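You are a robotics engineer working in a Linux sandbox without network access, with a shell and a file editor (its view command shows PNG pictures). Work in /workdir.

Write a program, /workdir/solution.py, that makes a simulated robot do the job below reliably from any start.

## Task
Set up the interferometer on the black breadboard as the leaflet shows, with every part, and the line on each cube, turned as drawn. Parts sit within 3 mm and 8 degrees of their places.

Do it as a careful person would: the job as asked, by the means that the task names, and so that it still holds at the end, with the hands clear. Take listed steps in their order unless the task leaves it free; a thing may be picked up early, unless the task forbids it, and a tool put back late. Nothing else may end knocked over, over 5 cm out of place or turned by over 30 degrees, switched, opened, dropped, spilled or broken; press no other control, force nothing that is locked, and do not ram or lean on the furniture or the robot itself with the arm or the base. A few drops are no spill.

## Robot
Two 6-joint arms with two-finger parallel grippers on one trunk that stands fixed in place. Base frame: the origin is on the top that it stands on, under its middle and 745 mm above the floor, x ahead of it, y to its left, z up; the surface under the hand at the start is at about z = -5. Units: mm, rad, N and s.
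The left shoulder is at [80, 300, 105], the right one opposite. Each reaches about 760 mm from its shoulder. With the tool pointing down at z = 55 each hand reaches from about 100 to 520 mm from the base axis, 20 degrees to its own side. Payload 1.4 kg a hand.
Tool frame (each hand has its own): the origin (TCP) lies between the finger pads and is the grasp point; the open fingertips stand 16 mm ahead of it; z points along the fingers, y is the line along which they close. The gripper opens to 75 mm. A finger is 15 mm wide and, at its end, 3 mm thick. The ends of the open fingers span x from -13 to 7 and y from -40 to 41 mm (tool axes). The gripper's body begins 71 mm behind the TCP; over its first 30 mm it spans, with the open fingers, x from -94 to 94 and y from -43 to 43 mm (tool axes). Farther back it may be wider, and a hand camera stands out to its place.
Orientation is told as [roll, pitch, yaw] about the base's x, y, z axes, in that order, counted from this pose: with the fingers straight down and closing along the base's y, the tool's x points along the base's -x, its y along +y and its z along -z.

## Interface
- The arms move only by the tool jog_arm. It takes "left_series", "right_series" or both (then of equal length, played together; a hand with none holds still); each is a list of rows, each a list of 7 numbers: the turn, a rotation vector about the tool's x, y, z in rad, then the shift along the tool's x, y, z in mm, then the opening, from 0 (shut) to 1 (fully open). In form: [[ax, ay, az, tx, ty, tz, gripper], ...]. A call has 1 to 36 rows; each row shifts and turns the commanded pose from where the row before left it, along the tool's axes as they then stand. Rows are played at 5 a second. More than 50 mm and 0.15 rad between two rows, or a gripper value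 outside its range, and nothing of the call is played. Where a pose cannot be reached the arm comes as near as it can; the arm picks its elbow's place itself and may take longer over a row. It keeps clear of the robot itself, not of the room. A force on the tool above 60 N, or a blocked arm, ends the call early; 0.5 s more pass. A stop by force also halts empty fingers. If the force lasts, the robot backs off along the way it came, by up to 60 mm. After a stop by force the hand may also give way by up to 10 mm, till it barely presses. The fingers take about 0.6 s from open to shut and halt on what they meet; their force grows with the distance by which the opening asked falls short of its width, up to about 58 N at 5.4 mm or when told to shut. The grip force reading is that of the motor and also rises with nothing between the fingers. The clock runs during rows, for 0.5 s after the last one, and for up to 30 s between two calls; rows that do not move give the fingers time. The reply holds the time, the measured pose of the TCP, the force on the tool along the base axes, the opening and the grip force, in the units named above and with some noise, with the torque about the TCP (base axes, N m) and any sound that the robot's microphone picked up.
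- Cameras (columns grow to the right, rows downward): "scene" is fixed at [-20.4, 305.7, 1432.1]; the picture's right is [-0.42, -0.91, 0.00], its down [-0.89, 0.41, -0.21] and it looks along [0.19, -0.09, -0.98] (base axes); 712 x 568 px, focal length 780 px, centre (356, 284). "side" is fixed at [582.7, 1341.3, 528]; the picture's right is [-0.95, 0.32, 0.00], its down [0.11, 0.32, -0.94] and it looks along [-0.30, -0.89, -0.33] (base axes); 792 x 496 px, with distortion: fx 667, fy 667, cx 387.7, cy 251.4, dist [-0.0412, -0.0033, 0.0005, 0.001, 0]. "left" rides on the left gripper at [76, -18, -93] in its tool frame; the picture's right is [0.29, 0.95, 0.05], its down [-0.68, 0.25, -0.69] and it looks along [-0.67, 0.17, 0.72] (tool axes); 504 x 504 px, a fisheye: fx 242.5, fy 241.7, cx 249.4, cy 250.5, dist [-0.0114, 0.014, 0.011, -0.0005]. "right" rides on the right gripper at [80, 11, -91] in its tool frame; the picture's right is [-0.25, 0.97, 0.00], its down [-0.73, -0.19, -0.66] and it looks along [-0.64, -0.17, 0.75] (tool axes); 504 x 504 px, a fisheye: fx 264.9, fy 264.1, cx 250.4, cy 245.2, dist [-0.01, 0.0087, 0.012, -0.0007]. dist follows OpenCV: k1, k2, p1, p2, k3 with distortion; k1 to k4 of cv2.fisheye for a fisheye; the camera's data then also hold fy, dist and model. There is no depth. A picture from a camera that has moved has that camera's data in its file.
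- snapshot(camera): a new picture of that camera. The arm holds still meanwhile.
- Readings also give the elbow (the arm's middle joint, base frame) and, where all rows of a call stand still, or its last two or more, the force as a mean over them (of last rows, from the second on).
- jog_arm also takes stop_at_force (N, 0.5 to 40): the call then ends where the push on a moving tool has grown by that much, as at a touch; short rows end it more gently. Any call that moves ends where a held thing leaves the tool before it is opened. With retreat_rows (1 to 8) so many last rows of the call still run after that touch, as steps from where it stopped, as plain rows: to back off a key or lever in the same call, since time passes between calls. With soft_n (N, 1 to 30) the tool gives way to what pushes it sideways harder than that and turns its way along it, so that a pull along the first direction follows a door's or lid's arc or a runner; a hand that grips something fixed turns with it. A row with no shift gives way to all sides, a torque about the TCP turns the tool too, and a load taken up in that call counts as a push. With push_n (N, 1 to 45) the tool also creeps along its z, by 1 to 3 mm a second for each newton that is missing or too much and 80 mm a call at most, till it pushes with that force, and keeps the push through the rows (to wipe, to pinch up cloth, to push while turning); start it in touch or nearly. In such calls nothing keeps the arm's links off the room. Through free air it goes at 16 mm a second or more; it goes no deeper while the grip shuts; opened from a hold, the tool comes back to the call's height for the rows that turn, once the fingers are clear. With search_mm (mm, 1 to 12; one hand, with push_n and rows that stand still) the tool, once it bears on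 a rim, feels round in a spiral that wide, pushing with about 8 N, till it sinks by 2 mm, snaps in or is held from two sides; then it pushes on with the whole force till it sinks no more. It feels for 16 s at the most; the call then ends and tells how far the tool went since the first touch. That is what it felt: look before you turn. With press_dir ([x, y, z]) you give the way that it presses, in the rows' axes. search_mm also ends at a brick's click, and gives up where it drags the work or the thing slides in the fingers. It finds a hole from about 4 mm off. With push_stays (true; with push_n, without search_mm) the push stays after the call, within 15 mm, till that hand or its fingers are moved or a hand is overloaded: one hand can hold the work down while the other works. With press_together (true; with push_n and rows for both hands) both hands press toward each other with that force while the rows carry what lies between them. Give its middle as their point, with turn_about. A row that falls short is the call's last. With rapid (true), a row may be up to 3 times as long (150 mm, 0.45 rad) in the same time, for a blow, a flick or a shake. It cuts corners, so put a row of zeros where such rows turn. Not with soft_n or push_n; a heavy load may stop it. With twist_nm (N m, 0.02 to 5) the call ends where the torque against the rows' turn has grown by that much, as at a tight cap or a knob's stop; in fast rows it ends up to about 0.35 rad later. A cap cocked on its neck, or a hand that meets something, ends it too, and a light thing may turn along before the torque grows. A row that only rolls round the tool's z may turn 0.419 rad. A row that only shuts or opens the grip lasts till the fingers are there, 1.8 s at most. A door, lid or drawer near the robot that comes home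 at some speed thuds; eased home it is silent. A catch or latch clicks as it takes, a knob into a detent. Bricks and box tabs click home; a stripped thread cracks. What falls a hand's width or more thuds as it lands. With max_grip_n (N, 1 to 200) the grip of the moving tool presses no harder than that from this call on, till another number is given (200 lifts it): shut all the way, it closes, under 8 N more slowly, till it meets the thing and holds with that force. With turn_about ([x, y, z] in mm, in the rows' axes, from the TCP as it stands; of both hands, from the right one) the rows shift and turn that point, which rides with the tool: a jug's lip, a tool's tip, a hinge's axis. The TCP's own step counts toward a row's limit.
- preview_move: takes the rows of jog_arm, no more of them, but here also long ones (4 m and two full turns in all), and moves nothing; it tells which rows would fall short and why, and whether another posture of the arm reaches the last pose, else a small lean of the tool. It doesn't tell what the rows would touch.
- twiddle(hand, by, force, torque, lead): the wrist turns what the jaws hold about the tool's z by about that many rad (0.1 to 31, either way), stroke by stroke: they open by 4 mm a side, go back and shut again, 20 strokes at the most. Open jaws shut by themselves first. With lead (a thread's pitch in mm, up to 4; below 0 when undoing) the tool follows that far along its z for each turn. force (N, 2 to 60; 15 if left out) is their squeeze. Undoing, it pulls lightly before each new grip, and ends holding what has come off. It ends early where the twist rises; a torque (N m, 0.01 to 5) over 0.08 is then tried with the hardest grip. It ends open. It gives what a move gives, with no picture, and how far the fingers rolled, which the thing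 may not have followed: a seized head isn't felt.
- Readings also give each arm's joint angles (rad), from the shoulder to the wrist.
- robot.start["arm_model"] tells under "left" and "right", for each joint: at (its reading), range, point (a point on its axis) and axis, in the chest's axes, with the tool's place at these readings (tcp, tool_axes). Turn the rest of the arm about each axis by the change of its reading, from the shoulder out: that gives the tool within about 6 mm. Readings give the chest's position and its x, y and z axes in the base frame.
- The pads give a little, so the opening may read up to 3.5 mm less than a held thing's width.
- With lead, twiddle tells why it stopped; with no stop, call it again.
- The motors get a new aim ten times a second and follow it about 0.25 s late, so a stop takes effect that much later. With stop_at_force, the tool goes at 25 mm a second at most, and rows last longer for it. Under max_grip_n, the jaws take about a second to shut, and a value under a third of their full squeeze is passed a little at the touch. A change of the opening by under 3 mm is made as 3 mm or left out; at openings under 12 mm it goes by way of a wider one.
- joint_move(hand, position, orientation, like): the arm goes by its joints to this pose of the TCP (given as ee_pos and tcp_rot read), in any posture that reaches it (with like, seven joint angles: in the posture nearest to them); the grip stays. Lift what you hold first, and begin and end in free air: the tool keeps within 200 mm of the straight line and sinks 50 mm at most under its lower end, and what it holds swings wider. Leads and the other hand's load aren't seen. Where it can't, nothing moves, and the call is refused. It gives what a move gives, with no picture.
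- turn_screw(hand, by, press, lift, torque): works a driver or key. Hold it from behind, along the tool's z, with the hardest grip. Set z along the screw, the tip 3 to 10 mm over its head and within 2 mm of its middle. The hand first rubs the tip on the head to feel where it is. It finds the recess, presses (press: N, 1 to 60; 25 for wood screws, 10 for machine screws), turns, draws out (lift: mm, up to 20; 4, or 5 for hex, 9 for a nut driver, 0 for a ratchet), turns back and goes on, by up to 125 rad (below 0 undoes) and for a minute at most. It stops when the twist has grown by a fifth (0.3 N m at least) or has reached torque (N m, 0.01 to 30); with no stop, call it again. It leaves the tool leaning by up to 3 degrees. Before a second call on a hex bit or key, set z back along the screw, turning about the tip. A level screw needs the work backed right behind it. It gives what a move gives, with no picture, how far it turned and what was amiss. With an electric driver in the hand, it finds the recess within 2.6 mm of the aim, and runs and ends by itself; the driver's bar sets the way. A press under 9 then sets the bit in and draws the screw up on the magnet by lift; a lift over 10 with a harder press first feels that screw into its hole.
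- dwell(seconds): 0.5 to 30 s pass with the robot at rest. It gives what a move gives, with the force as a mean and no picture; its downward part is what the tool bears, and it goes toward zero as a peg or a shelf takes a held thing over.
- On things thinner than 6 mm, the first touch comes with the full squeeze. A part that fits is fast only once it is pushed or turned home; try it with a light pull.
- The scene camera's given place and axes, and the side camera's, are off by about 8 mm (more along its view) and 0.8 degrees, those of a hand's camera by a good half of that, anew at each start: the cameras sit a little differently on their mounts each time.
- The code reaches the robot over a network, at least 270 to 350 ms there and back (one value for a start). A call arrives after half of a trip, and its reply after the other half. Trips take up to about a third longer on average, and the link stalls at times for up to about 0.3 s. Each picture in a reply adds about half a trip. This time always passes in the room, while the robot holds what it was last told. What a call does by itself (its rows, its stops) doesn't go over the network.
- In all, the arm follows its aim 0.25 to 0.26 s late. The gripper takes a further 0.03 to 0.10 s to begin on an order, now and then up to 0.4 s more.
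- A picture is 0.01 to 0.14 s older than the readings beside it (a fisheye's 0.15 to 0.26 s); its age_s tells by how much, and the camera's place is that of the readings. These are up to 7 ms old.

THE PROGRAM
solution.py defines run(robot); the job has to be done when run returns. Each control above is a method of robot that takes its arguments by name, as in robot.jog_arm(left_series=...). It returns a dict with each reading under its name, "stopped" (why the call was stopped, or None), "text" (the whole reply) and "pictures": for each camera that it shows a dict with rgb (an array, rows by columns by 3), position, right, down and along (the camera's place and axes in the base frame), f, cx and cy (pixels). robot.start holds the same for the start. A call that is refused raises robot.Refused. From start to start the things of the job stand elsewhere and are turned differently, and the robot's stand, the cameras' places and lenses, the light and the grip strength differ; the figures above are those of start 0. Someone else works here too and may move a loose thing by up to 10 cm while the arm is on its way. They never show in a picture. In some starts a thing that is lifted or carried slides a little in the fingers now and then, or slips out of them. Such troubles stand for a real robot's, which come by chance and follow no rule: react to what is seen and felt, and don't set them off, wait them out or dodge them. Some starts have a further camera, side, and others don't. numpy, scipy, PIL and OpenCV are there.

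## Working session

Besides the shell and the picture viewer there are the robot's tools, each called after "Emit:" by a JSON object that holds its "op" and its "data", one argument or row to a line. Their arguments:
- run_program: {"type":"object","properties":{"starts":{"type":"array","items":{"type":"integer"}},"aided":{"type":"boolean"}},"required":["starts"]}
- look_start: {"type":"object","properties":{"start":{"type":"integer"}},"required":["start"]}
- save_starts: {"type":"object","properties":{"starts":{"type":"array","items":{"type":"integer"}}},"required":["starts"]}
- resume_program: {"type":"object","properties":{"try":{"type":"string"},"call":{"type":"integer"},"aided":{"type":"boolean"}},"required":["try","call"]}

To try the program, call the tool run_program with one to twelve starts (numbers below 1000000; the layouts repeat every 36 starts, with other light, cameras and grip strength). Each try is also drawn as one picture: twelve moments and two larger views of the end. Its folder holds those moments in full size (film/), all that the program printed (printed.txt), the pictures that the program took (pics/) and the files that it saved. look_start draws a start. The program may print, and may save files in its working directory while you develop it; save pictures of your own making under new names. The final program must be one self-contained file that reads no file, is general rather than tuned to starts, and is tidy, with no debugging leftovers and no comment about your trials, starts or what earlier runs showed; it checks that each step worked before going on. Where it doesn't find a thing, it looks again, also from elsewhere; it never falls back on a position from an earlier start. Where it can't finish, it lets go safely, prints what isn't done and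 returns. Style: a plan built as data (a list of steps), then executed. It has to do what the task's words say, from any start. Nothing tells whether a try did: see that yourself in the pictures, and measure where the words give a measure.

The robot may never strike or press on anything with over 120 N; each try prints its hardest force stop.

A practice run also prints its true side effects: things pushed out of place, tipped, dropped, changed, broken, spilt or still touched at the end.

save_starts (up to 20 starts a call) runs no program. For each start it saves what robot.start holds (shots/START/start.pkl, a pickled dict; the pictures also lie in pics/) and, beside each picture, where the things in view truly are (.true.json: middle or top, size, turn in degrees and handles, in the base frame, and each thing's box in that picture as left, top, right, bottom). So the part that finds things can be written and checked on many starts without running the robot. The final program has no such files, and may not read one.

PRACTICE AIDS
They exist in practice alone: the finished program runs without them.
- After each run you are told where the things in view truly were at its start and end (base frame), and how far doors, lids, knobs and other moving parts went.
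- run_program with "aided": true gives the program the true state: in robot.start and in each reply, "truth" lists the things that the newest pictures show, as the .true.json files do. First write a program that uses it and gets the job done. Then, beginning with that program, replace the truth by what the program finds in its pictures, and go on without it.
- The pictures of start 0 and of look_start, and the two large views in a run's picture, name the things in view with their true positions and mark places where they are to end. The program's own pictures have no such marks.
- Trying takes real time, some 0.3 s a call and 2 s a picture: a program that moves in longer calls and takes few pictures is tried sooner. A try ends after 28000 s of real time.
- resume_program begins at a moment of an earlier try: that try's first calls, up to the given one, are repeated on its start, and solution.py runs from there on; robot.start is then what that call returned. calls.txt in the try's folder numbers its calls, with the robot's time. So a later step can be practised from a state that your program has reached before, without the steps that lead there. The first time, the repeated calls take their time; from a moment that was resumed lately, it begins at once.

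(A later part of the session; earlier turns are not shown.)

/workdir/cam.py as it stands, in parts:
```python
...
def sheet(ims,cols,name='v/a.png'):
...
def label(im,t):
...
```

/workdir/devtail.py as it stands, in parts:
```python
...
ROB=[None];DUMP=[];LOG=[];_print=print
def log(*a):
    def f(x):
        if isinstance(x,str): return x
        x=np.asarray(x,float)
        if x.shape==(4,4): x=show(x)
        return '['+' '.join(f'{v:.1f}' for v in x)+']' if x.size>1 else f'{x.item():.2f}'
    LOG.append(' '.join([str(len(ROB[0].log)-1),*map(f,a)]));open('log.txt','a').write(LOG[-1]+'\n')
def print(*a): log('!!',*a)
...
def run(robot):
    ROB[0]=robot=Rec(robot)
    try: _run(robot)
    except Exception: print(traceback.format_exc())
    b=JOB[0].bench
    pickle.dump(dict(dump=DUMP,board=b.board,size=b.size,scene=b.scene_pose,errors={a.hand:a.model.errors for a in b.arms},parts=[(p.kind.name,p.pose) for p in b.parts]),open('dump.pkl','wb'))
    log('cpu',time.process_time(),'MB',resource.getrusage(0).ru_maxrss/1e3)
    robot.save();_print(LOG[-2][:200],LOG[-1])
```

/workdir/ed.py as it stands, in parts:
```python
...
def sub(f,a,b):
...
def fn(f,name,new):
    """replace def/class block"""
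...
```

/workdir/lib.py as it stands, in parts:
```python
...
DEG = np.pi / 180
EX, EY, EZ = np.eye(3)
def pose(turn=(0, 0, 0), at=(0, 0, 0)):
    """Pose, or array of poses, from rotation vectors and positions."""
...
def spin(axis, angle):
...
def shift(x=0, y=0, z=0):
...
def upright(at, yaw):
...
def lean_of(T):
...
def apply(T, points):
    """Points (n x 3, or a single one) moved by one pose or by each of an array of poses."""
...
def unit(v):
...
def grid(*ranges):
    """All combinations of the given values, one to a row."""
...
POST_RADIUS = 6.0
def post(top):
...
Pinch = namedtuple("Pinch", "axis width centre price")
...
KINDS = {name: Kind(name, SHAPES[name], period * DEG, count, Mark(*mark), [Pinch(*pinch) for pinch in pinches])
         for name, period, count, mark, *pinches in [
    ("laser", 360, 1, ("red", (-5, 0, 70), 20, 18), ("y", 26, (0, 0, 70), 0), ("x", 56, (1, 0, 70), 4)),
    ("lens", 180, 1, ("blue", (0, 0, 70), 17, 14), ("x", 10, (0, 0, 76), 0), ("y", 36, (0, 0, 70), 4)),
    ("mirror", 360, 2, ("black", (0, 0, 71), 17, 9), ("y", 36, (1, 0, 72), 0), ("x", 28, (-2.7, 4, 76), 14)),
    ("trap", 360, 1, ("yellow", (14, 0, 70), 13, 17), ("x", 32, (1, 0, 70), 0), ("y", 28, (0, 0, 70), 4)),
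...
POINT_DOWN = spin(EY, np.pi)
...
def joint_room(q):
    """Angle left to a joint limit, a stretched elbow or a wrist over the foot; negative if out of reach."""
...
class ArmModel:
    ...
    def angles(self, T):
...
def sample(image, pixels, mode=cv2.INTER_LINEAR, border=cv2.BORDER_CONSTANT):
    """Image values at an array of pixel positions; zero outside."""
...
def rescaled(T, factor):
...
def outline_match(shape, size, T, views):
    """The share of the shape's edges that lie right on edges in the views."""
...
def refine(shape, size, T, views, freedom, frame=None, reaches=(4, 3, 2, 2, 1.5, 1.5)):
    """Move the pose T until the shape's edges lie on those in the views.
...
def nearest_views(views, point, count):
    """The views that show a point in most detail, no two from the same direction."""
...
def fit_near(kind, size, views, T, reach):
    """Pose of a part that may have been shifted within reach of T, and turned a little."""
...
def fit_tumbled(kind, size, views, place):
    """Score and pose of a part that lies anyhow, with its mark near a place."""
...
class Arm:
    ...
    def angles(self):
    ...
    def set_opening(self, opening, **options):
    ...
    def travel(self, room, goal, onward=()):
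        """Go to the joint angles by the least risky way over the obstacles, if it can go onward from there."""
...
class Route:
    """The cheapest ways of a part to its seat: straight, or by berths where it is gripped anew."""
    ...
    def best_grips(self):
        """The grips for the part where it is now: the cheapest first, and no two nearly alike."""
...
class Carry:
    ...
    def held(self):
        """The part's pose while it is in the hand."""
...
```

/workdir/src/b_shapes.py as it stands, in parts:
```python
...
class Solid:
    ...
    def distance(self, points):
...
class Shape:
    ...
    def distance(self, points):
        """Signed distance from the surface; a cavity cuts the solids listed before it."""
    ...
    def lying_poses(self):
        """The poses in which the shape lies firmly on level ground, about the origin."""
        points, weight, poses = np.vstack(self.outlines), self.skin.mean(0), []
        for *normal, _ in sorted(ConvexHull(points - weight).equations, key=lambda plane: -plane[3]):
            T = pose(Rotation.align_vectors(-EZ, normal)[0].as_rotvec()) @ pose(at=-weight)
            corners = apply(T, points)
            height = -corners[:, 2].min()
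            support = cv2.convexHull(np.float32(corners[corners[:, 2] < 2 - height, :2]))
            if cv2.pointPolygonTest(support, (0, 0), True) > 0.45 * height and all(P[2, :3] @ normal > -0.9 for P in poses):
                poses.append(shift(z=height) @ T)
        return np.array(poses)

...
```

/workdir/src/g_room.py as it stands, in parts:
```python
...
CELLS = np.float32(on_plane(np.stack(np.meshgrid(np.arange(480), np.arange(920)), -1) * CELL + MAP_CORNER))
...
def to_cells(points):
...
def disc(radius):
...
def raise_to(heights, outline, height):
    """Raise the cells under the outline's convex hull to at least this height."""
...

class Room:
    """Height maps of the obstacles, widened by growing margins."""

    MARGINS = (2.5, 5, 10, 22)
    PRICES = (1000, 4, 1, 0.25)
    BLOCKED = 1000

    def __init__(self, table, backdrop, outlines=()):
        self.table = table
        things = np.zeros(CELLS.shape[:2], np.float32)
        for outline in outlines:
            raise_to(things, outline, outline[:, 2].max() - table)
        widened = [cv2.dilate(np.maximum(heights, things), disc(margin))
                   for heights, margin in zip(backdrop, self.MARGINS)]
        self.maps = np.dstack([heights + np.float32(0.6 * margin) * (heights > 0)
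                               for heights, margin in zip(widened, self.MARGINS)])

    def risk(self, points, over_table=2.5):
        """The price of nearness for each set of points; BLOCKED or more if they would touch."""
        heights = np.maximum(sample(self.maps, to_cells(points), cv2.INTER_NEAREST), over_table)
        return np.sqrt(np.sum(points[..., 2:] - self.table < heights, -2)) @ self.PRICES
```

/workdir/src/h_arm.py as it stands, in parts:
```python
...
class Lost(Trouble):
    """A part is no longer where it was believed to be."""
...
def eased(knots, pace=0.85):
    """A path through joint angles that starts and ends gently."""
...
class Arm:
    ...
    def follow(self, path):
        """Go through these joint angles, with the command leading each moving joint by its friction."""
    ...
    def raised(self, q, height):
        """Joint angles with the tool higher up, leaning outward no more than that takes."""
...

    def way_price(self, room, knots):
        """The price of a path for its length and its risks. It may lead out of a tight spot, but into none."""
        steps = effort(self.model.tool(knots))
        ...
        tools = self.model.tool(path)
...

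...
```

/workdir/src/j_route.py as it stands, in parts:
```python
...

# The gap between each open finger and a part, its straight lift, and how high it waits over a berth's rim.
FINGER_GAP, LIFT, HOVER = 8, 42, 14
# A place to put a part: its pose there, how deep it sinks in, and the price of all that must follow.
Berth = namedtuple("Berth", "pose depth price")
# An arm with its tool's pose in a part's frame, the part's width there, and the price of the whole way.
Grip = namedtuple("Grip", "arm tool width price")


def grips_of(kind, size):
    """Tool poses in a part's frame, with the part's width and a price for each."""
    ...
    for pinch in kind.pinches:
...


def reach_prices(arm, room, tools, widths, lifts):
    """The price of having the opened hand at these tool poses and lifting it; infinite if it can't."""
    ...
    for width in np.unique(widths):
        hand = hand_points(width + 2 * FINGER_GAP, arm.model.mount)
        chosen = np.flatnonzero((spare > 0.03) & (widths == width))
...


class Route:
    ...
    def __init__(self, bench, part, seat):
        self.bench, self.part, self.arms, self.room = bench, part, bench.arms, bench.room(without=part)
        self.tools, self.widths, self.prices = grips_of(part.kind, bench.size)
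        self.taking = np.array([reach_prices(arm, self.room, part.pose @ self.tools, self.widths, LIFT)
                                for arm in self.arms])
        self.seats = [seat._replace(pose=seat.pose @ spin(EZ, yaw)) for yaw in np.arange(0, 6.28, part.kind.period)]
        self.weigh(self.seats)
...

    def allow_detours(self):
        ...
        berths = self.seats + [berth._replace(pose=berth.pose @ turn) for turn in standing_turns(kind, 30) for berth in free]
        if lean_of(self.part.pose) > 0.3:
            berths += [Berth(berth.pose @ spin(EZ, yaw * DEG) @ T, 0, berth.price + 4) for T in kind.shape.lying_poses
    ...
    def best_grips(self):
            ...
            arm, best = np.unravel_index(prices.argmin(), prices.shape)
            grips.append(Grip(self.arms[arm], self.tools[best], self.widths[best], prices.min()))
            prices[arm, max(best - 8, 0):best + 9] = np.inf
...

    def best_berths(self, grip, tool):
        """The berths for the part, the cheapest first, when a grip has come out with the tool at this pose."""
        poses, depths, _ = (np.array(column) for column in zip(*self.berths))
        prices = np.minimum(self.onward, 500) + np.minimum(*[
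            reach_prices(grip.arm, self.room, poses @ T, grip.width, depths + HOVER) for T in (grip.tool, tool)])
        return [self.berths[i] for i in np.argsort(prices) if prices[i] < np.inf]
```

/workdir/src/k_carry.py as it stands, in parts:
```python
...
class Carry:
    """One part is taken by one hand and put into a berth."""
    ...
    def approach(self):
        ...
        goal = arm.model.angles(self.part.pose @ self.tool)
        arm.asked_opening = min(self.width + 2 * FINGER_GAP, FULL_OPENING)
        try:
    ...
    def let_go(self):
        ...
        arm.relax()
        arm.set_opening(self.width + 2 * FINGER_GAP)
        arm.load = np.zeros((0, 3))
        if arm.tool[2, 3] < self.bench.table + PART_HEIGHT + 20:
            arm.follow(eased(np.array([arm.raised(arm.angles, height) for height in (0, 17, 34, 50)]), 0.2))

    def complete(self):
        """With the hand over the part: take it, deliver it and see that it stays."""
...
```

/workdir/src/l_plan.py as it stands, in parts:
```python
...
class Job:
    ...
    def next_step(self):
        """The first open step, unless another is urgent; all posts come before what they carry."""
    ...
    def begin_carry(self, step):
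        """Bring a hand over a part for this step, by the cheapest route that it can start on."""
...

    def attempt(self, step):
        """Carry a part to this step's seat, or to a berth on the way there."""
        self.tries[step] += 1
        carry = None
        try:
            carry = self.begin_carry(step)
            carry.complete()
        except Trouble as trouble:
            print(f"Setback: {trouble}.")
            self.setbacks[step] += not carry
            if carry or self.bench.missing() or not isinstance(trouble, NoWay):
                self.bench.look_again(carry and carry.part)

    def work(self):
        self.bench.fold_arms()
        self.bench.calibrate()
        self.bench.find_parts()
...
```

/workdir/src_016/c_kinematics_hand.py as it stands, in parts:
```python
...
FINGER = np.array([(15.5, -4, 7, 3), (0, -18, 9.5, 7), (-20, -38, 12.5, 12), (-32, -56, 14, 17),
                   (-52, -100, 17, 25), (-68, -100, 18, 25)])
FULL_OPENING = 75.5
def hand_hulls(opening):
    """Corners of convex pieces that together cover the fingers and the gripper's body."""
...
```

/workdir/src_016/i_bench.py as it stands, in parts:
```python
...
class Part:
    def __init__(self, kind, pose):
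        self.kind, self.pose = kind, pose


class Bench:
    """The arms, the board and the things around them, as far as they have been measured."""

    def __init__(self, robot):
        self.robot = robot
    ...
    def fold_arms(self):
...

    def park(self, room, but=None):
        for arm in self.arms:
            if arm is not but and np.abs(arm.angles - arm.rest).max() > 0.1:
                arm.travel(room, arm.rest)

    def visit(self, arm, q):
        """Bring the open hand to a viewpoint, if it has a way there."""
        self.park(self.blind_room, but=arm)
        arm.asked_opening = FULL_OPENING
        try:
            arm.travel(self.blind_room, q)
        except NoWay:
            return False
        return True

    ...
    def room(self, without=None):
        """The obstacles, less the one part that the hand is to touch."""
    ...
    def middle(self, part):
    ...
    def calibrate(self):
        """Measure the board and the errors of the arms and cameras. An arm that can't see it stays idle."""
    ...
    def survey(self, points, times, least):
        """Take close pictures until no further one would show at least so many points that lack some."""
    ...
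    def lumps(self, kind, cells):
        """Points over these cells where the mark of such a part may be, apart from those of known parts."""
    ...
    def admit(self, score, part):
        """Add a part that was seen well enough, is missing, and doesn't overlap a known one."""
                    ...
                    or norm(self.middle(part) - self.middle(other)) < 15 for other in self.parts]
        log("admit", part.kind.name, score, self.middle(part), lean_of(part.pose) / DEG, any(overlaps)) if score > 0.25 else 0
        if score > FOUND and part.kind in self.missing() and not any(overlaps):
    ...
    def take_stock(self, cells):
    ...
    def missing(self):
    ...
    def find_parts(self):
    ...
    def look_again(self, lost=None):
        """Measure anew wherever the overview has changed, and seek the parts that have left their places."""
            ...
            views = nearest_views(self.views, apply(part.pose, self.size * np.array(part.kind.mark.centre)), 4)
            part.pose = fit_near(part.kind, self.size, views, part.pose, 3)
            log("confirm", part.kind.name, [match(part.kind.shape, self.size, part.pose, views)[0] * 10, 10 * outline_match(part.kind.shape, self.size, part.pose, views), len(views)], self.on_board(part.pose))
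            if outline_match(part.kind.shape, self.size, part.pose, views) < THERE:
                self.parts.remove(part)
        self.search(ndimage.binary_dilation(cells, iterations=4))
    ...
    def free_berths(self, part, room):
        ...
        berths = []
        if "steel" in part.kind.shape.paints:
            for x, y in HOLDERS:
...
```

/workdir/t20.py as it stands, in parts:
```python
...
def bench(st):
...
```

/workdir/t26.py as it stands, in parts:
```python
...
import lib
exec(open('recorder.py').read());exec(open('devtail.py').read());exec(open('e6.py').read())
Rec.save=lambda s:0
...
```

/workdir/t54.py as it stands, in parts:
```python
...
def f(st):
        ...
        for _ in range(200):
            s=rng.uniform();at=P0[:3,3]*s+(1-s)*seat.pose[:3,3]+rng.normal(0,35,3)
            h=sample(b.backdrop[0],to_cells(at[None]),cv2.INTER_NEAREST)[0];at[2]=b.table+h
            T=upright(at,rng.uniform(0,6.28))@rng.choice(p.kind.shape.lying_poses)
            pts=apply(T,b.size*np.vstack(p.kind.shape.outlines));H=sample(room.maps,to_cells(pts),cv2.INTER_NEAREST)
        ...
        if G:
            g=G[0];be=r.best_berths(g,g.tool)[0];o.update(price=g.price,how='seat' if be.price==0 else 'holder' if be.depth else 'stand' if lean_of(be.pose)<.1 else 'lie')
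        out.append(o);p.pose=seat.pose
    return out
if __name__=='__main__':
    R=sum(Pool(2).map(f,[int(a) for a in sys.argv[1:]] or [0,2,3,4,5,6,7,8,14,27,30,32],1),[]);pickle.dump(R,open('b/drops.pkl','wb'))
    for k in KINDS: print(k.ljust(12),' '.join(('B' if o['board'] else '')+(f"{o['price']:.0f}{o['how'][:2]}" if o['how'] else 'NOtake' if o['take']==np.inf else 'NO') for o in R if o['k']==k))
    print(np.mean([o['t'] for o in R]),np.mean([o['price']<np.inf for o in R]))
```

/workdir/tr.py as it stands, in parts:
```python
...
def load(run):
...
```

```bash
cd /workdir && cp -r src src_019a && python3 - <<'E'
from ed import *
fn('j_route.py','grips_of','''
def pinches_of(part):
    """The ways to pinch a part; one that has fallen may also be taken by its post."""
    pinches = [(pinch, (pinch.axis == "x") * np.pi / 2) for pinch in part.kind.pinches]
    if part.fallen and part.has_post:
        level = np.arctan2(part.pose[2, 1], part.pose[2, 0])
        pinches += [(Pinch("y", 2 * POST_RADIUS, (0, 0, z), price), level) for z, price in ((36, 5), (24, 6), (10, 8))]
    return pinches


def grips_of(part, size):
    """Tool poses in a part's frame, with the part's width and a price for each."""
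    shape, columns = part.kind.shape, []
    floor = apply(part.pose, size * np.vstack(shape.outlines))[:, 2].min()
    leans = range(-180, 180, 6) if part.fallen else range(-90, 91, 6)
    for pinch, turn in pinches_of(part):
        yaw, lean, back = (grid((0, 180), leans, (2, 8, 13)) * (DEG, DEG, 1)).T
        tools = upright(size * np.array(pinch.centre), yaw + turn) @ POINT_DOWN @ spin(EY, lean) @ shift(z=-back)
        tips = apply(part.pose @ tools, grid(FINGER[0, 1:3], np.array([-0.5, 0.5]) * (size * pinch.width + 2 * FINGER_GAP + 6), FINGER[0, :1]))
        rise = np.clip(floor + SKIM - tips[..., 2].min(1), 0, 9) * ((part.pose @ tools)[:, 2, 2] < -0.5)
        tools = pose(at=np.outer(rise, part.pose[2, :3])) @ tools
        prices = pinch.price + np.minimum((lean + 0.2) ** 2 + 3 * np.maximum(lean, 0), 4) + (back / 8) ** 5 + rise / 2
        free = shape.distance(apply(tools, finger_points(size * pinch.width + 3)) / size).min(1) > 0
        columns.append((tools[free], np.full(free.sum(), size * pinch.width), prices[free]))
    return [np.concatenate(column) for column in zip(*columns)]
''')
fn('j_route.py','reach_prices','''
def reach_prices(arm, room, poses, lifts, tools, widths):
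    """For each pose of a part and each grip: the price of having the opened hand there and lifting it, or infinity."""
    prices = np.full((len(poses), len(tools)), np.inf)
    for width in np.unique(widths):
        hand = hand_points(width + 2 * FINGER_GAP, arm.model.mount)
        lowest = np.min([poses[:, 2, :3] @ apply(tools, point).T for point in hand[ConvexHull(hand).vertices[::2]]], 0)
        pairs = np.argwhere((lowest + poses[:, 2, 3:] > room.table) & (widths == width))
        for i, j in (pairs[n:n + 3000].T for n in range(0, len(pairs), 3000)):
            T = poses[i] @ tools[j]
            q = arm.model.angles(T)
            spare = np.minimum(joint_room(q), joint_room(arm.model.angles(shift(z=lifts[i]) @ T)))
            fit = spare > 0.03
            if fit.any():
                prices[i[fit], j[fit]] = arm.risk(room, q[fit], hand) + 0.1 / spare[fit]
    return np.where(prices < Room.BLOCKED, prices, np.inf)
''')
sub('j_route.py','''        self.tools, self.widths, self.prices = grips_of(part.kind, bench.size)
        self.taking = np.array([reach_prices(arm, self.room, part.pose @ self.tools, self.widths, LIFT)
                                for arm in self.arms])
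''','''        self.tools, self.widths, self.prices = grips_of(part, bench.size)
        self.taking = self.reach([Berth(part.pose, LIFT - HOVER, 0)])[:, 0]
''')
fn('j_route.py','weigh','''
    def reach(self, berths):
        return np.array([reach_prices(arm, self.room, berths, self.tools, self.widths) for arm in self.arms])

    def weigh(self, berths):
        """Price the rest of the way from each of these berths, and from each arm's hold by each grip."""
        prices, reach = np.array([berth.price for berth in berths]), self.reach(berths)
        self.berths, self.onward = berths, np.where(prices > 0, np.inf, 0)
        for _ in range(5):
            self.held = self.prices + np.min(reach + self.onward[:, None], 1)
            self.onward = np.where(prices > 0, prices + np.min(reach + self.held[:, None], (0, 2)), 0)
''')
fn('j_route.py','best_berths','''
    def best_berths(self, grip, tool):
        """The berths for the part, the cheapest first, when a grip has come out with the tool at this pose."""
        reach = reach_prices(grip.arm, self.room, self.berths, np.array([grip.tool, tool]), grip.width)
        prices = np.minimum(self.onward, 500) + reach.min(1)
        return [self.berths[i] for i in np.argsort(prices) if prices[i] < np.inf]
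''')
sub('j_route.py','''def reach_prices(arm, room, poses, lifts, tools, widths):
    """For each pose of a part and each grip: the price of having the opened hand there and lifting it, or infinity."""
''','''def reach_prices(arm, room, berths, tools, widths):
    """For each berth and grip: the price of having the opened hand there and lifting it, or infinity."""
    poses, depths, _ = (np.array(column) for column in zip(*berths))
''')
sub('j_route.py','shift(z=lifts[i])','shift(z=depths[i] + HOVER)')
sub('j_route.py','''        lowest = np.min([poses[:, 2, :3] @ apply(tools, point).T for point in hand[ConvexHull(hand).vertices[::2]]], 0)
        pairs = np.argwhere((lowest + poses[:, 2, 3:] > room.table) & (widths == width))
''','''        over_table = [poses[:, 2, :3] @ apply(tools, corner).T + poses[:, 2, 3:] > room.table
                      for corner in hand[ConvexHull(hand).vertices]]
        pairs = np.argwhere(np.all(over_table, 0) & (widths == width))
''')
sub('j_route.py','if lean_of(self.part.pose) > 0.3:','if self.part.fallen:')
sub('j_route.py','FINGER_GAP, LIFT, HOVER = 8, 42, 14\n','FINGER_GAP, LIFT, HOVER = 8, 42, 14\n# How close the fingertips come to what a flat part lies on.\nSKIM = 0.8\n')
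sub('i_bench.py','''        self.kind, self.pose = kind, pose
''','''        self.kind, self.pose = kind, pose
        self.has_post = "steel" in kind.shape.paints

    @property
    def fallen(self):
        return lean_of(self.pose) > 0.3
''')
sub('i_bench.py','if "steel" in part.kind.shape.paints:','if part.has_post:')
fn('c_kinematics_hand.py','hand_points','''
def finger_points(opening):
    """Points on the inner faces of the fingers' ends."""
    return np.vstack([grid(np.linspace(*(np.interp(-z, -FINGER[:, 0], FINGER[:, i]) for i in (1, 2)), 9),
                           (-opening / 2, opening / 2), [z]) for z in range(15, -40, -4)])


def hand_points(opening, mount):
    """Points that outline the fingers, the gripper's body and the camera on its mount."""
    points = [grid(np.linspace(-94, 13, 7), np.linspace(-45, 45, 6), [-67]),
              apply(mount, grid((-22, 0, 22), (-22, 0, 22), (-34, -12, 10))),
              np.linspace((13, 0, -100), mount[:3, 3], 5)]
    for z in (15.5, 10, 5, 0, -6, -13, -20, -25, -30, -35, -39, -44, -48, -52):
        back, front, thick = (np.interp(-z, -FINGER[:, 0], column) for column in FINGER.T[1:])
        outer = opening / 2 + thick
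        points += [grid((back, front), (-outer, outer), [z]), grid([back], (-opening / 2, opening / 2), [z])]
    return np.vstack(points)
''')
fn('g_room.py','Room','''
class Room:
    """Height maps of the obstacles, widened by growing margins."""

    MARGINS = (2.5, 5, 10, 22)
    HEADROOMS = (0, 3, 6, 13)
    PRICES = (1000, 4, 1, 0.25)
    BLOCKED = 1000

    def __init__(self, table, backdrop, outlines=()):
        self.table = table
        things = np.zeros(CELLS.shape[:2], np.float32)
        for outline in outlines:
            raise_to(things, outline, outline[:, 2].max() - table + 1)
        widened = np.dstack([cv2.dilate(np.maximum(heights, things), disc(margin))
                             for heights, margin in zip(backdrop, self.MARGINS)])
        self.maps = widened + np.float32(self.HEADROOMS) * (widened > 0)

    def risk(self, points):
        """The price of nearness for each set of points; BLOCKED or more if they would touch."""
        heights = np.maximum(sample(self.maps, to_cells(points), cv2.INTER_NEAREST), np.minimum(self.HEADROOMS, 2.5))
        return np.sqrt(np.sum(points[..., 2:] - self.table < heights, -2)) @ self.PRICES
''')
sub('b_shapes.py','poses.append(shift(z=height) @ T)','poses.append(shift(z=height) @ T)')
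E
grep -n "lying_poses" src/*.py; grep -n "def rescaled" -A4 src/e_board.py
```

```text
src/b_shapes.py:102:    def lying_poses(self):
src/j_route.py:74:            berths += [Berth(berth.pose @ spin(EZ, yaw * DEG) @ T, 0, berth.price + 4) for T in kind.shape.lying_poses
143:def rescaled(T, factor):
144-    T = T.copy()
145-    T[..., :3, 3] *= factor
146-    return T
147-
```

```bash
cd /workdir && python3 - <<'E'
from ed import *
sub('j_route.py','''            berths += [Berth(berth.pose @ spin(EZ, yaw * DEG) @ T, 0, berth.price + 4) for T in kind.shape.lying_poses
                       for yaw in range(0, 360, 30) for berth in [berth for berth in free if not berth.depth][:12]]
''','''            lying = shift(z=1) @ rescaled(kind.shape.lying_poses, self.bench.size)
            berths += [Berth(berth.pose @ spin(EZ, yaw * DEG) @ T, 0, berth.price + 4) for T in lying
                       for yaw in range(0, 360, 30) for berth in [berth for berth in free if not berth.depth][:12]]
''')
sub('/workdir/t54.py','@rng.choice(p.kind.shape.lying_poses)','@rescaled(rng.choice(p.kind.shape.lying_poses),b.size)')
sub('/workdir/t54.py','s=rng.uniform();','s=rng.uniform()**2;')
E
./build.sh; export OMP_NUM_THREADS=1; time python3 t54.py 0 2 3 4 5 6 14 32
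```

```text
laser        19ho B16ho B13ho 31li 35li 34li BNOtake B35li
lens         B41st 51li B54li 52li 29st 61li 51li
mirror       9ho 8ho B19li B16ho BNOtake B35li B17ho B8ho B18ho B30li 37li 20li B27li BNOtake B44li 6ho
trap         B28li B25li B25li 14ho 7ho B13ho BNOtake B37li
platform     BNO NO B18se 36li 4se B11se B12ho B17li 7se NO B14st 13se NOtake 68li NO B6se
plate holder BNOtake B57ho BNOtake B24ho BNOtake B44li B25st B40ho
screen       B35ho B66li B39st B63li B41st B68li B65li B36ho
cube         NOtake NOtake B12se NO 50li BNOtake 12se B69li BNOtake NOtake 8st NO B25li BNOtake B28li BNOtake
plate        B63li 68li B56li 23se 51st 54li 34st B21se
1.8125065326690675 0.7789473684210526
real	1m38.737s
user	2m58.015s
sys	0m1.297s
```

```bash
cd /workdir && python3 - <<'E'
s=open('t54.py').read()
s=s.replace("""        if G:
            g=G[0];be=r.best_berths(g,g.tool)[0];o.update(price=g.price,how='seat' if be.price==0 else 'holder' if be.depth else 'stand' if lean_of(be.pose)<.1 else 'lie')
""","""        c=to_cells(T[:3,3]).astype(int);m=r.room.maps;im=np.dstack([m[...,0]*2.5,m[...,0]*2.5,m[...,1]*2.5]).clip(0,255).astype(np.uint8)
        for q in to_cells(pts).round().astype(int): im[q[1],q[0]]=(255,0,0)
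        o['im']=cam.label(cv2.resize(np.pad(im,((60,60),(60,60),(0,0)))[c[1]:c[1]+120,c[0]:c[0]+120].transpose(1,0,2)[::-1,::-1].copy(),None,fx=2,fy=2,interpolation=0),f'{st} {step.name} {T[:2,3].round()} {lean_of(T)/DEG:.0f}')
        if G: o['price']=G[0].price
        for n in range(6):
            if not G: o['how']+='X' if n else '';break
            g=G[0];be=r.best_berths(g,g.tool)[0];o['how']+=('p' if abs(g.width/b.size-12)<.1 else '')+('S' if be.price==0 else 'H' if be.depth else 'T' if lean_of(be.pose)<.1 else 'L')
            if be.price==0: break
            p.pose=be.pose;r=Route(b,p,seat);G=r.best_grips()
""").replace("o['how'][:2]","o['how']")
s+="    cam.sheet([o['im'] for o in R if not o['how']][:20],5)\n"
open('t54.py','w').write(s)
E
export OMP_NUM_THREADS=1; time python3 t54.py 0 2 3 4 5 6 14 32
```

```text
laser        19HS B16HS B13HS 31LHS 35LHS 34pLHS BNOtake B35LHS
lens         B41TS 51pLS B54pLS 52pLS 29TS 61pLTS 51pLS
mirror       9HS 8HS B19LS B16HS BNOtake B35pLHS B17HS B8HS B18HS B30LHS 37pLHS 20LS B27LS BNOtake B44LHS 6HS
trap         B28LS B25LS B25LHS 14HS 7HS B13HS BNOtake B37pLS
platform     BNO NO B18S 36LS 4S B11S B12HS B17LS 7S NO B14TS 13S NOtake 68pLpLS NO B6S
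plate holder BNOtake B57HS BNOtake B24HS BNOtake B44LS B25TS B40HS
screen       B35HS B66pLS B39TS B63pLS B41TS B68pLS B65pLS B36HS
cube         NOtake NOtake B12S NO 50LTS BNOtake 12S B69LTS BNOtake NOtake 8TS NO B25LS BNOtake B28LS BNOtake
plate        B63LS 68LS B56LS 23S 51TS 54LS 34TS B21S
1.7697288964924058 0.7789473684210526
real	2m4.019s
user	3m44.017s
sys	0m1.530s
```

View /workdir/v/a.png

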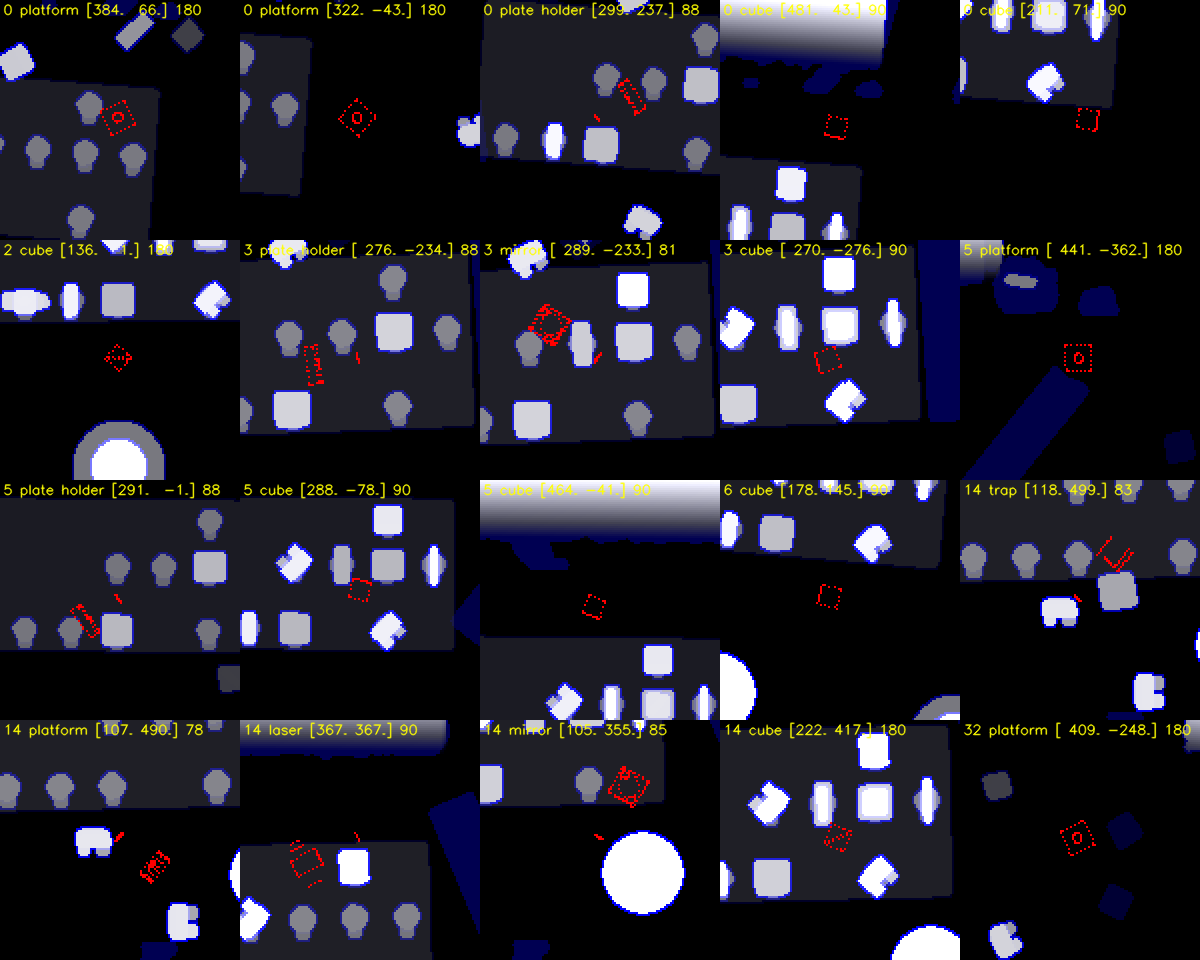

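```bash
cd /workdir
python3 - <<'E'
from ed import *
fn('j_route.py','pinches_of','''
def pinches_of(part):
    """The ways to pinch a part; one that has fallen may also be taken by its post, or else by its top and bottom."""
    shape = part.kind.shape
    if not part.fallen:
        return part.kind.pinches
    if not part.has_post:
        return part.kind.pinches + [Pinch(EZ, shape.high[2], shape.middle, 2)]
    level = np.cross(EZ, part.pose[2, :3])
    axes = [unit(level)] if norm(level) > 0.3 else [EX, EY]
    return part.kind.pinches + [Pinch(axis, 2 * POST_RADIUS, z * EZ, 9 - z / 9) for axis in axes for z in (9, 22, 36)]
''')
fn('j_route.py','grips_of','''
def grips_of(part, size):
    """Tool poses in a part's frame, each with the part's width there, the opening to come with, and a price."""
    shape, columns = part.kind.shape, []
    floor = apply(part.pose, size * np.vstack(shape.outlines))[:, 2].min()
    leans = range(-180, 180, 6) if part.fallen else range(-90, 91, 6)
    flip, lean, back = (grid((0, 180), leans, (2, 8, 13)) * (DEG, DEG, 1)).T
    for pinch in pinches_of(part):
        width = size * pinch.width
        opening = min(width + 2 * (TIGHT_GAP if part.fallen else FINGER_GAP), FULL_OPENING)
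        across = pose(Rotation.align_vectors(pinch.axis, EY)[0].as_rotvec(), size * np.array(pinch.centre))
        tools = across @ spin(EZ, flip) @ POINT_DOWN @ spin(EY, lean) @ shift(z=-back)
        tips = apply(part.pose @ tools, hand_hulls(opening)[2][:4] * np.array([[1, 1, 1], [1, -1, 1]])[:, None, None])
        rise = np.clip(floor + SKIM - tips[..., 2].min((0, 2)), 0, 9)
        tools = pose(at=np.outer(rise, part.pose[2, :3])) @ tools
        prices = pinch.price + np.minimum((lean + 0.2) ** 2 + 3 * np.maximum(lean, 0), 4) + (back / 8) ** 5 + rise / 2
        free = shape.distance(apply(tools, finger_points(width + 3)) / size).min(1) > 0
        columns.append((tools[free], np.full(free.sum(), width), np.full(free.sum(), opening), prices[free]))
    return [np.concatenate(column) for column in zip(*columns)]
''')
sub('j_route.py','''        tips = apply(part.pose @ tools, hand_hulls(opening)[2][:4] * np.array([[1, 1, 1], [1, -1, 1]])[:, None, None])
        rise = np.clip(floor + SKIM - tips[..., 2].min((0, 2)), 0, 9)
''','''        rise = np.clip(floor + SKIM - apply(part.pose @ tools, finger_points(opening + 6))[..., 2].min(1), 0, 9)
''')
sub('c_kinematics_hand.py','for z in range(15, -40, -4)])','for z in np.arange(15.5, -40, -4)])')
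s=open('src/j_route.py').read()
s=s.replace('def reach_prices(arm, room, berths, tools, widths)','def reach_prices(arm, room, berths, tools, openings)').replace('for width in np.unique(widths):\n        hand = hand_points(width + 2 * FINGER_GAP,','for opening in np.unique(openings):\n        hand = hand_points(opening,').replace('(widths == width)','(openings == opening)')
s=s.replace('self.tools, self.widths, self.prices =','self.tools, self.widths, self.openings, self.prices =').replace('berths, self.tools, self.widths)','berths, self.tools, self.openings)').replace('self.widths[best], prices.min()','self.widths[best], self.openings[best], prices.min()').replace('tool]), grip.width)','tool]), grip.opening)').replace('"arm tool width price"','"arm tool width opening price"').replace("the part's width there, and the price of the whole way","the part's width there, the opening, and the whole way's price")
s=s.replace('''# The gap between each open finger and a part, its straight lift, and how high it waits over a berth's rim.
FINGER_GAP, LIFT, HOVER = 8, 42, 14
# How close the fingertips come to what a flat part lies on.
SKIM = 0.8
''','''# The gaps from an open finger to a standing part, to a fallen one, and to what a flat part lies on.
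FINGER_GAP, TIGHT_GAP, SKIM = 8, 4.5, 0.8
# A part's straight lift, and how high it waits over a berth's rim.
LIFT, HOVER = 42, 14
''')
open('src/j_route.py','w').write(s)
s=open('src/b_shapes_kit.py').read().replace('("x",','(EX,').replace('("y",','(EY,');open('src/b_shapes_kit.py','w').write(s)
sub('k_carry.py','min(self.width + 2 * FINGER_GAP, FULL_OPENING)','self.grip.opening')
sub('k_carry.py','arm.set_opening(self.width + 2 * FINGER_GAP)','arm.set_opening(self.grip.opening)')
E
./build.sh; export OMP_NUM_THREADS=1; time python3 t54.py 0 2 3 4 5 6 14 32; python3 - <<'E'
import pickle
L=pickle.load(open('/workdir/runs/016_start3/log.pkl','rb'))
for i,(n,k,r) in enumerate(L):
    if n=='jog_arm' and 'out of reach' in r['text']: t=r['text'];j=t.find('out of reach');print(i,t[j-100:j+300],r['left_joint angles'],r['right_joint angles'],list(k))
E
```

```text
laser        27HS B22HS B20HS 39LHS 43LTS 44HS BNOtake B41LHS
lens         B49TS 51pLS B54pLS 52pLS 35TS 68pLTS 51pLS
mirror       9HS 8HS B18LS B19HS BNOtake B28pLHS B19HS B9HS B20HS B30LHS 38LHS 20LS B26LS BNOtake B25HS 7HS
trap         B33LS B25LS B25LHS 16HS 7HS B17HS B35HS B37pLS
platform     BNO NO B18S 32LS 3S B7S B11HS B16LS 7S NO B14TS 14S NOtake 52pLS NO B6S
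plate holder BNOtake B50HS BNOtake B28HS BNOtake B44LS B30TS B41HS
screen       B40HS B66pLS B44TS B62pLS B45TS B65pLS B65pLS B40HS
cube         26LS NO B12S NO 51LTS BNOtake 12S B65LTS BNOtake 30LS 8TS NO B24LS BNOtake B28LS BNOtake
plate        B62LS 66LS B42S 22S 54TS 54LS 36S B21S
1.1819074806414152 0.8105263157894737
1132 les: [1.637, 0.367, 0.0, 0.909, 1.258, 1.557, -0.829]
right_elbow: [51.9, -186.0, 352.0]
right hand out of reach, approached as far as the arm can: row 10 (row 10: the arm would meet the other arm; short by 25.0 mm and 0.07 rad)
right joints allow a turn about the tool's z of: [0.0, -1.222]
chest position: [-0.1, -0.0, 105.2]
chest axes: [[1.0, 0.0, 0.0], [0.0, 1.0, 0.0], [0.0, 0.0, 1.0]]
stops so [-1.672, -0.248, 0.0, 1.41, 1.251, 1.56, 0.002] [1.637, 0.367, 0.0, 0.909, 1.258, 1.557, -0.829] ['right_series']
real	1m19.649s
user	2m25.988s
sys	0m0.974s
```

```bash
cd /workdir && python3 - <<'E'
from ed import *
sub('j_route.py','''        rise = np.clip(floor + SKIM - apply(part.pose @ tools, finger_points(opening + 6))[..., 2].min(1), 0, 9)
''','''        lowest = apply(part.pose @ tools, finger_points(opening + 6))[..., 2].min(1)
        rise = np.clip(floor + SKIM - lowest, 0, 9) * (lean_of(part.pose @ tools) > 120 * DEG)
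''')
sub('i_bench.py','''        try:
            arm.travel(self.blind_room, q)
        except NoWay:
''','''        try:
            arm.travel(self.blind_room, q)
        except Trouble:
''')
fn('i_bench.py','search','''
    def is_borne(self, part):
        """Whether a part would rest on something, and neither float nor sink into the table."""
        points = apply(part.pose, self.size * np.vstack(part.kind.shape.outlines)) - self.table * EZ
        under = sample(self.room().maps, to_cells(points), cv2.INTER_NEAREST)
        return points[:, 2].min() > -4 and np.min(points[:, 2] - under[:, 1]) < 4

    def search(self, cells):
        """Look closely at whatever may be a missing part on these cells, standing or fallen."""
        if self.missing():
            self.survey(np.reshape([p for kind in self.missing() for p in self.lumps(kind, cells)], (-1, 3)), 3, 0.3)
            log("search", self, cells)
            self.take_stock(cells)
        for kind in self.missing():
            for place in self.lumps(kind, cells):
                views = nearest_views(self.views, place, 4)
                if len(views) > 2 and kind in self.missing():
                    score, T = fit_tumbled(kind, self.size, views, place)
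                    if self.is_borne(Part(kind, T)):
                        self.admit(score - 0.03, Part(kind, T))
''')
sub('i_bench.py','''log("admit", part.kind.name, score, self.middle(part)''','''log("admit", part.kind.name, score, outline_match(part.kind.shape, self.size, part.pose, nearest_views(self.views, self.middle(part), 4)), self.middle(part)''')
sub('i_bench.py','''            part.pose = fit_near(part.kind, self.size, views, part.pose, 3)
''','''            part.pose = fit_near(part.kind, self.size, views, part.pose, 3)
            if part.fallen:
                part.pose = refine(part.kind.shape, self.size, part.pose, views, np.repeat([0.05, 2], 3), pose(at=self.middle(part)))
''')
s=open('devtail.py').read()
s=s.replace("def log(*a):\n","SEARCH=[]\ndef log(*a):\n    if a[0]=='search': b=a[1];SEARCH.append(dict(i=len(ROB[0].log)-1,views=[(v.index,v.T,v.covered) for v in b.views],over=[(v.index,v.T,()) for v in b.overviews],parts=[(p.kind.name,p.pose) for p in b.parts],cells=np.packbits(a[2]),arms=[x.hand for x in b.arms]));return\n").replace("dict(dump=DUMP,","dict(dump=DUMP,search=SEARCH,")
open('devtail.py','w').write(s)
E
grep -n "def work" -A22 src/l_plan.py | head -5; cat tr.py | head -40
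```

```text
94:    def work(self):
95-        self.bench.fold_arms()
96-        self.bench.calibrate()
97-        self.bench.find_parts()
98-        while self.next_step():
from dev import *
def load(run):
    L=pickle.load(open(f'runs/{run}/log.pkl','rb'));D=pickle.load(open(f'runs/{run}/dump.pkl','rb'))
    class R: start=L[0][2]
    arms={h:Arm(R,h) for h in D['errors']}
    tools={h:[] for h in arms}
    for h,a in arms.items(): a.model.set_errors(D['errors'][h])
    for n,k,r in L:
        for h,a in arms.items():
            if n=='jog_arm' and h+'_series' in k:
                m=a.read_motors(r);a.slack=np.clip(a.slack-(m-a.motors),-PLAY,PLAY);a.motors=m
            tools[h].append(a.tool)
    return L,D,arms,tools
def carries(run):
    lines=[l.split() for l in open(f'runs/{run}/log.txt')]
    out=[]
    for l in lines:
        if len(l)>1 and l[1]=='==':
            j=[i for i,w in enumerate(l) if w in('left','right')][0];cur=(' '.join(l[2:j]),l[j],float(l[j+3]))
        if len(l)>1 and l[1]=='closed': out.append((int(l[0]),*cur))
    return out
def mid(kind,size): s=KINDS[kind].shape;return size*(s.low+s.high)/2
def to_mine(L,D):
    """rigid motion from the true frame to mine"""
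    A,B=[],[]
    for d in D['dump']:
        if d['f']!='fit_near' or d['kind'] in('mirror',): continue
        p=apply(d['fit'],mid(d['kind'],D['size']))
        c=[np.array(t['centre']) for t in L[d['views'][0][0]][2].get('truth',[]) if NAME.get(t['name'])==d['kind']]
        if c:
            c=min(c,key=lambda c:norm(c-p))
            if norm(c-p)<15: A.append(c);B.append(p)
    A,B=np.array(A),np.array(B)
    from scipy.optimize import least_squares as ls
    r=ls(lambda x:(apply(nudge(x*[.01,.01,.01,1,1,1]),A)-B).ravel(),np.zeros(6),loss='cauchy')
    return nudge(r.x*[.01,.01,.01,1,1,1]),np.median(np.abs(r.fun.reshape(-1,3)),0)
```

```bash
cd /workdir && python3 - <<'E'
from ed import *
fn('i_bench.py','park','''
    def park(self, room, but=None):
        """Fold the arms out of the way; one that is hemmed in rises first."""
        for arm in 3 * self.arms:
            if arm is not but and np.abs(arm.angles - arm.rest).max() > 0.1:
                try:
                    arm.travel(room, arm.rest)
                except Trouble:
                    arm.rise(50)
''')
sub('h_arm.py','''    def way_price(self''','''    def rise(self, height):
        self.follow(eased(np.array([self.raised(self.angles, h) for h in np.linspace(0, height, 4)]), 0.2))

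    def way_price(self''')
sub('k_carry.py','''arm.follow(eased(np.array([arm.raised(arm.angles, height) for height in (0, 17, 34, 50)]), 0.2))''','arm.rise(50)')
fn('l_plan.py','attempt','''
    def attempt(self, step):
        """Carry a part to this step's seat, or to a berth on the way there."""
        self.tries[step] += 1
        carry = None
        try:
            carry = self.begin_carry(step)
            carry.complete()
            unsure = carry.part.fallen
        except Trouble as trouble:
            print(f"Setback: {trouble}.")
            self.setbacks[step] += not carry
            unsure = carry or self.bench.missing() or not isinstance(trouble, NoWay)
        if unsure:
            self.bench.look_again(carry and carry.part)
''')
fn('l_plan.py','work','''
    def work(self):
        bench = self.bench
        bench.fold_arms()
        bench.calibrate()
        try:
            bench.find_parts()
            while self.next_step():
                while step := self.next_step():
                    self.attempt(step)
                bench.look_again()
        finally:
            bench.park(bench.room())
''')
E
cat > droptail.py <<'E'

_deliver=Carry.deliver;DROPS=[None]
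def deliver(s):
    if DROPS[0] is None:
        rng=np.random.default_rng(int(1e4*s.size)+SALT);DROPS[0]=list(rng.choice(list(KINDS),NDROP,replace=False)) if not FIXED else list(FIXED)
        log('!! drops',*DROPS[0])
    if s.name in DROPS[0]:
        DROPS[0].remove(s.name);a=s.arm;a.rise(30);a.asked_opening=s.grip.opening
        a.follow(eased(np.array([a.angles,a.raised(a.angles,60)]),.3));log('!! DROPPED',s.name)
        raise Lost('dropped for a test')
    _deliver(s)
Carry.deliver=deliver
SALT,NDROP,FIXED=0,3,None
E
./build.sh devtail.py droptail.py; python3 -c "import solution"
```

```text
(no output)
```

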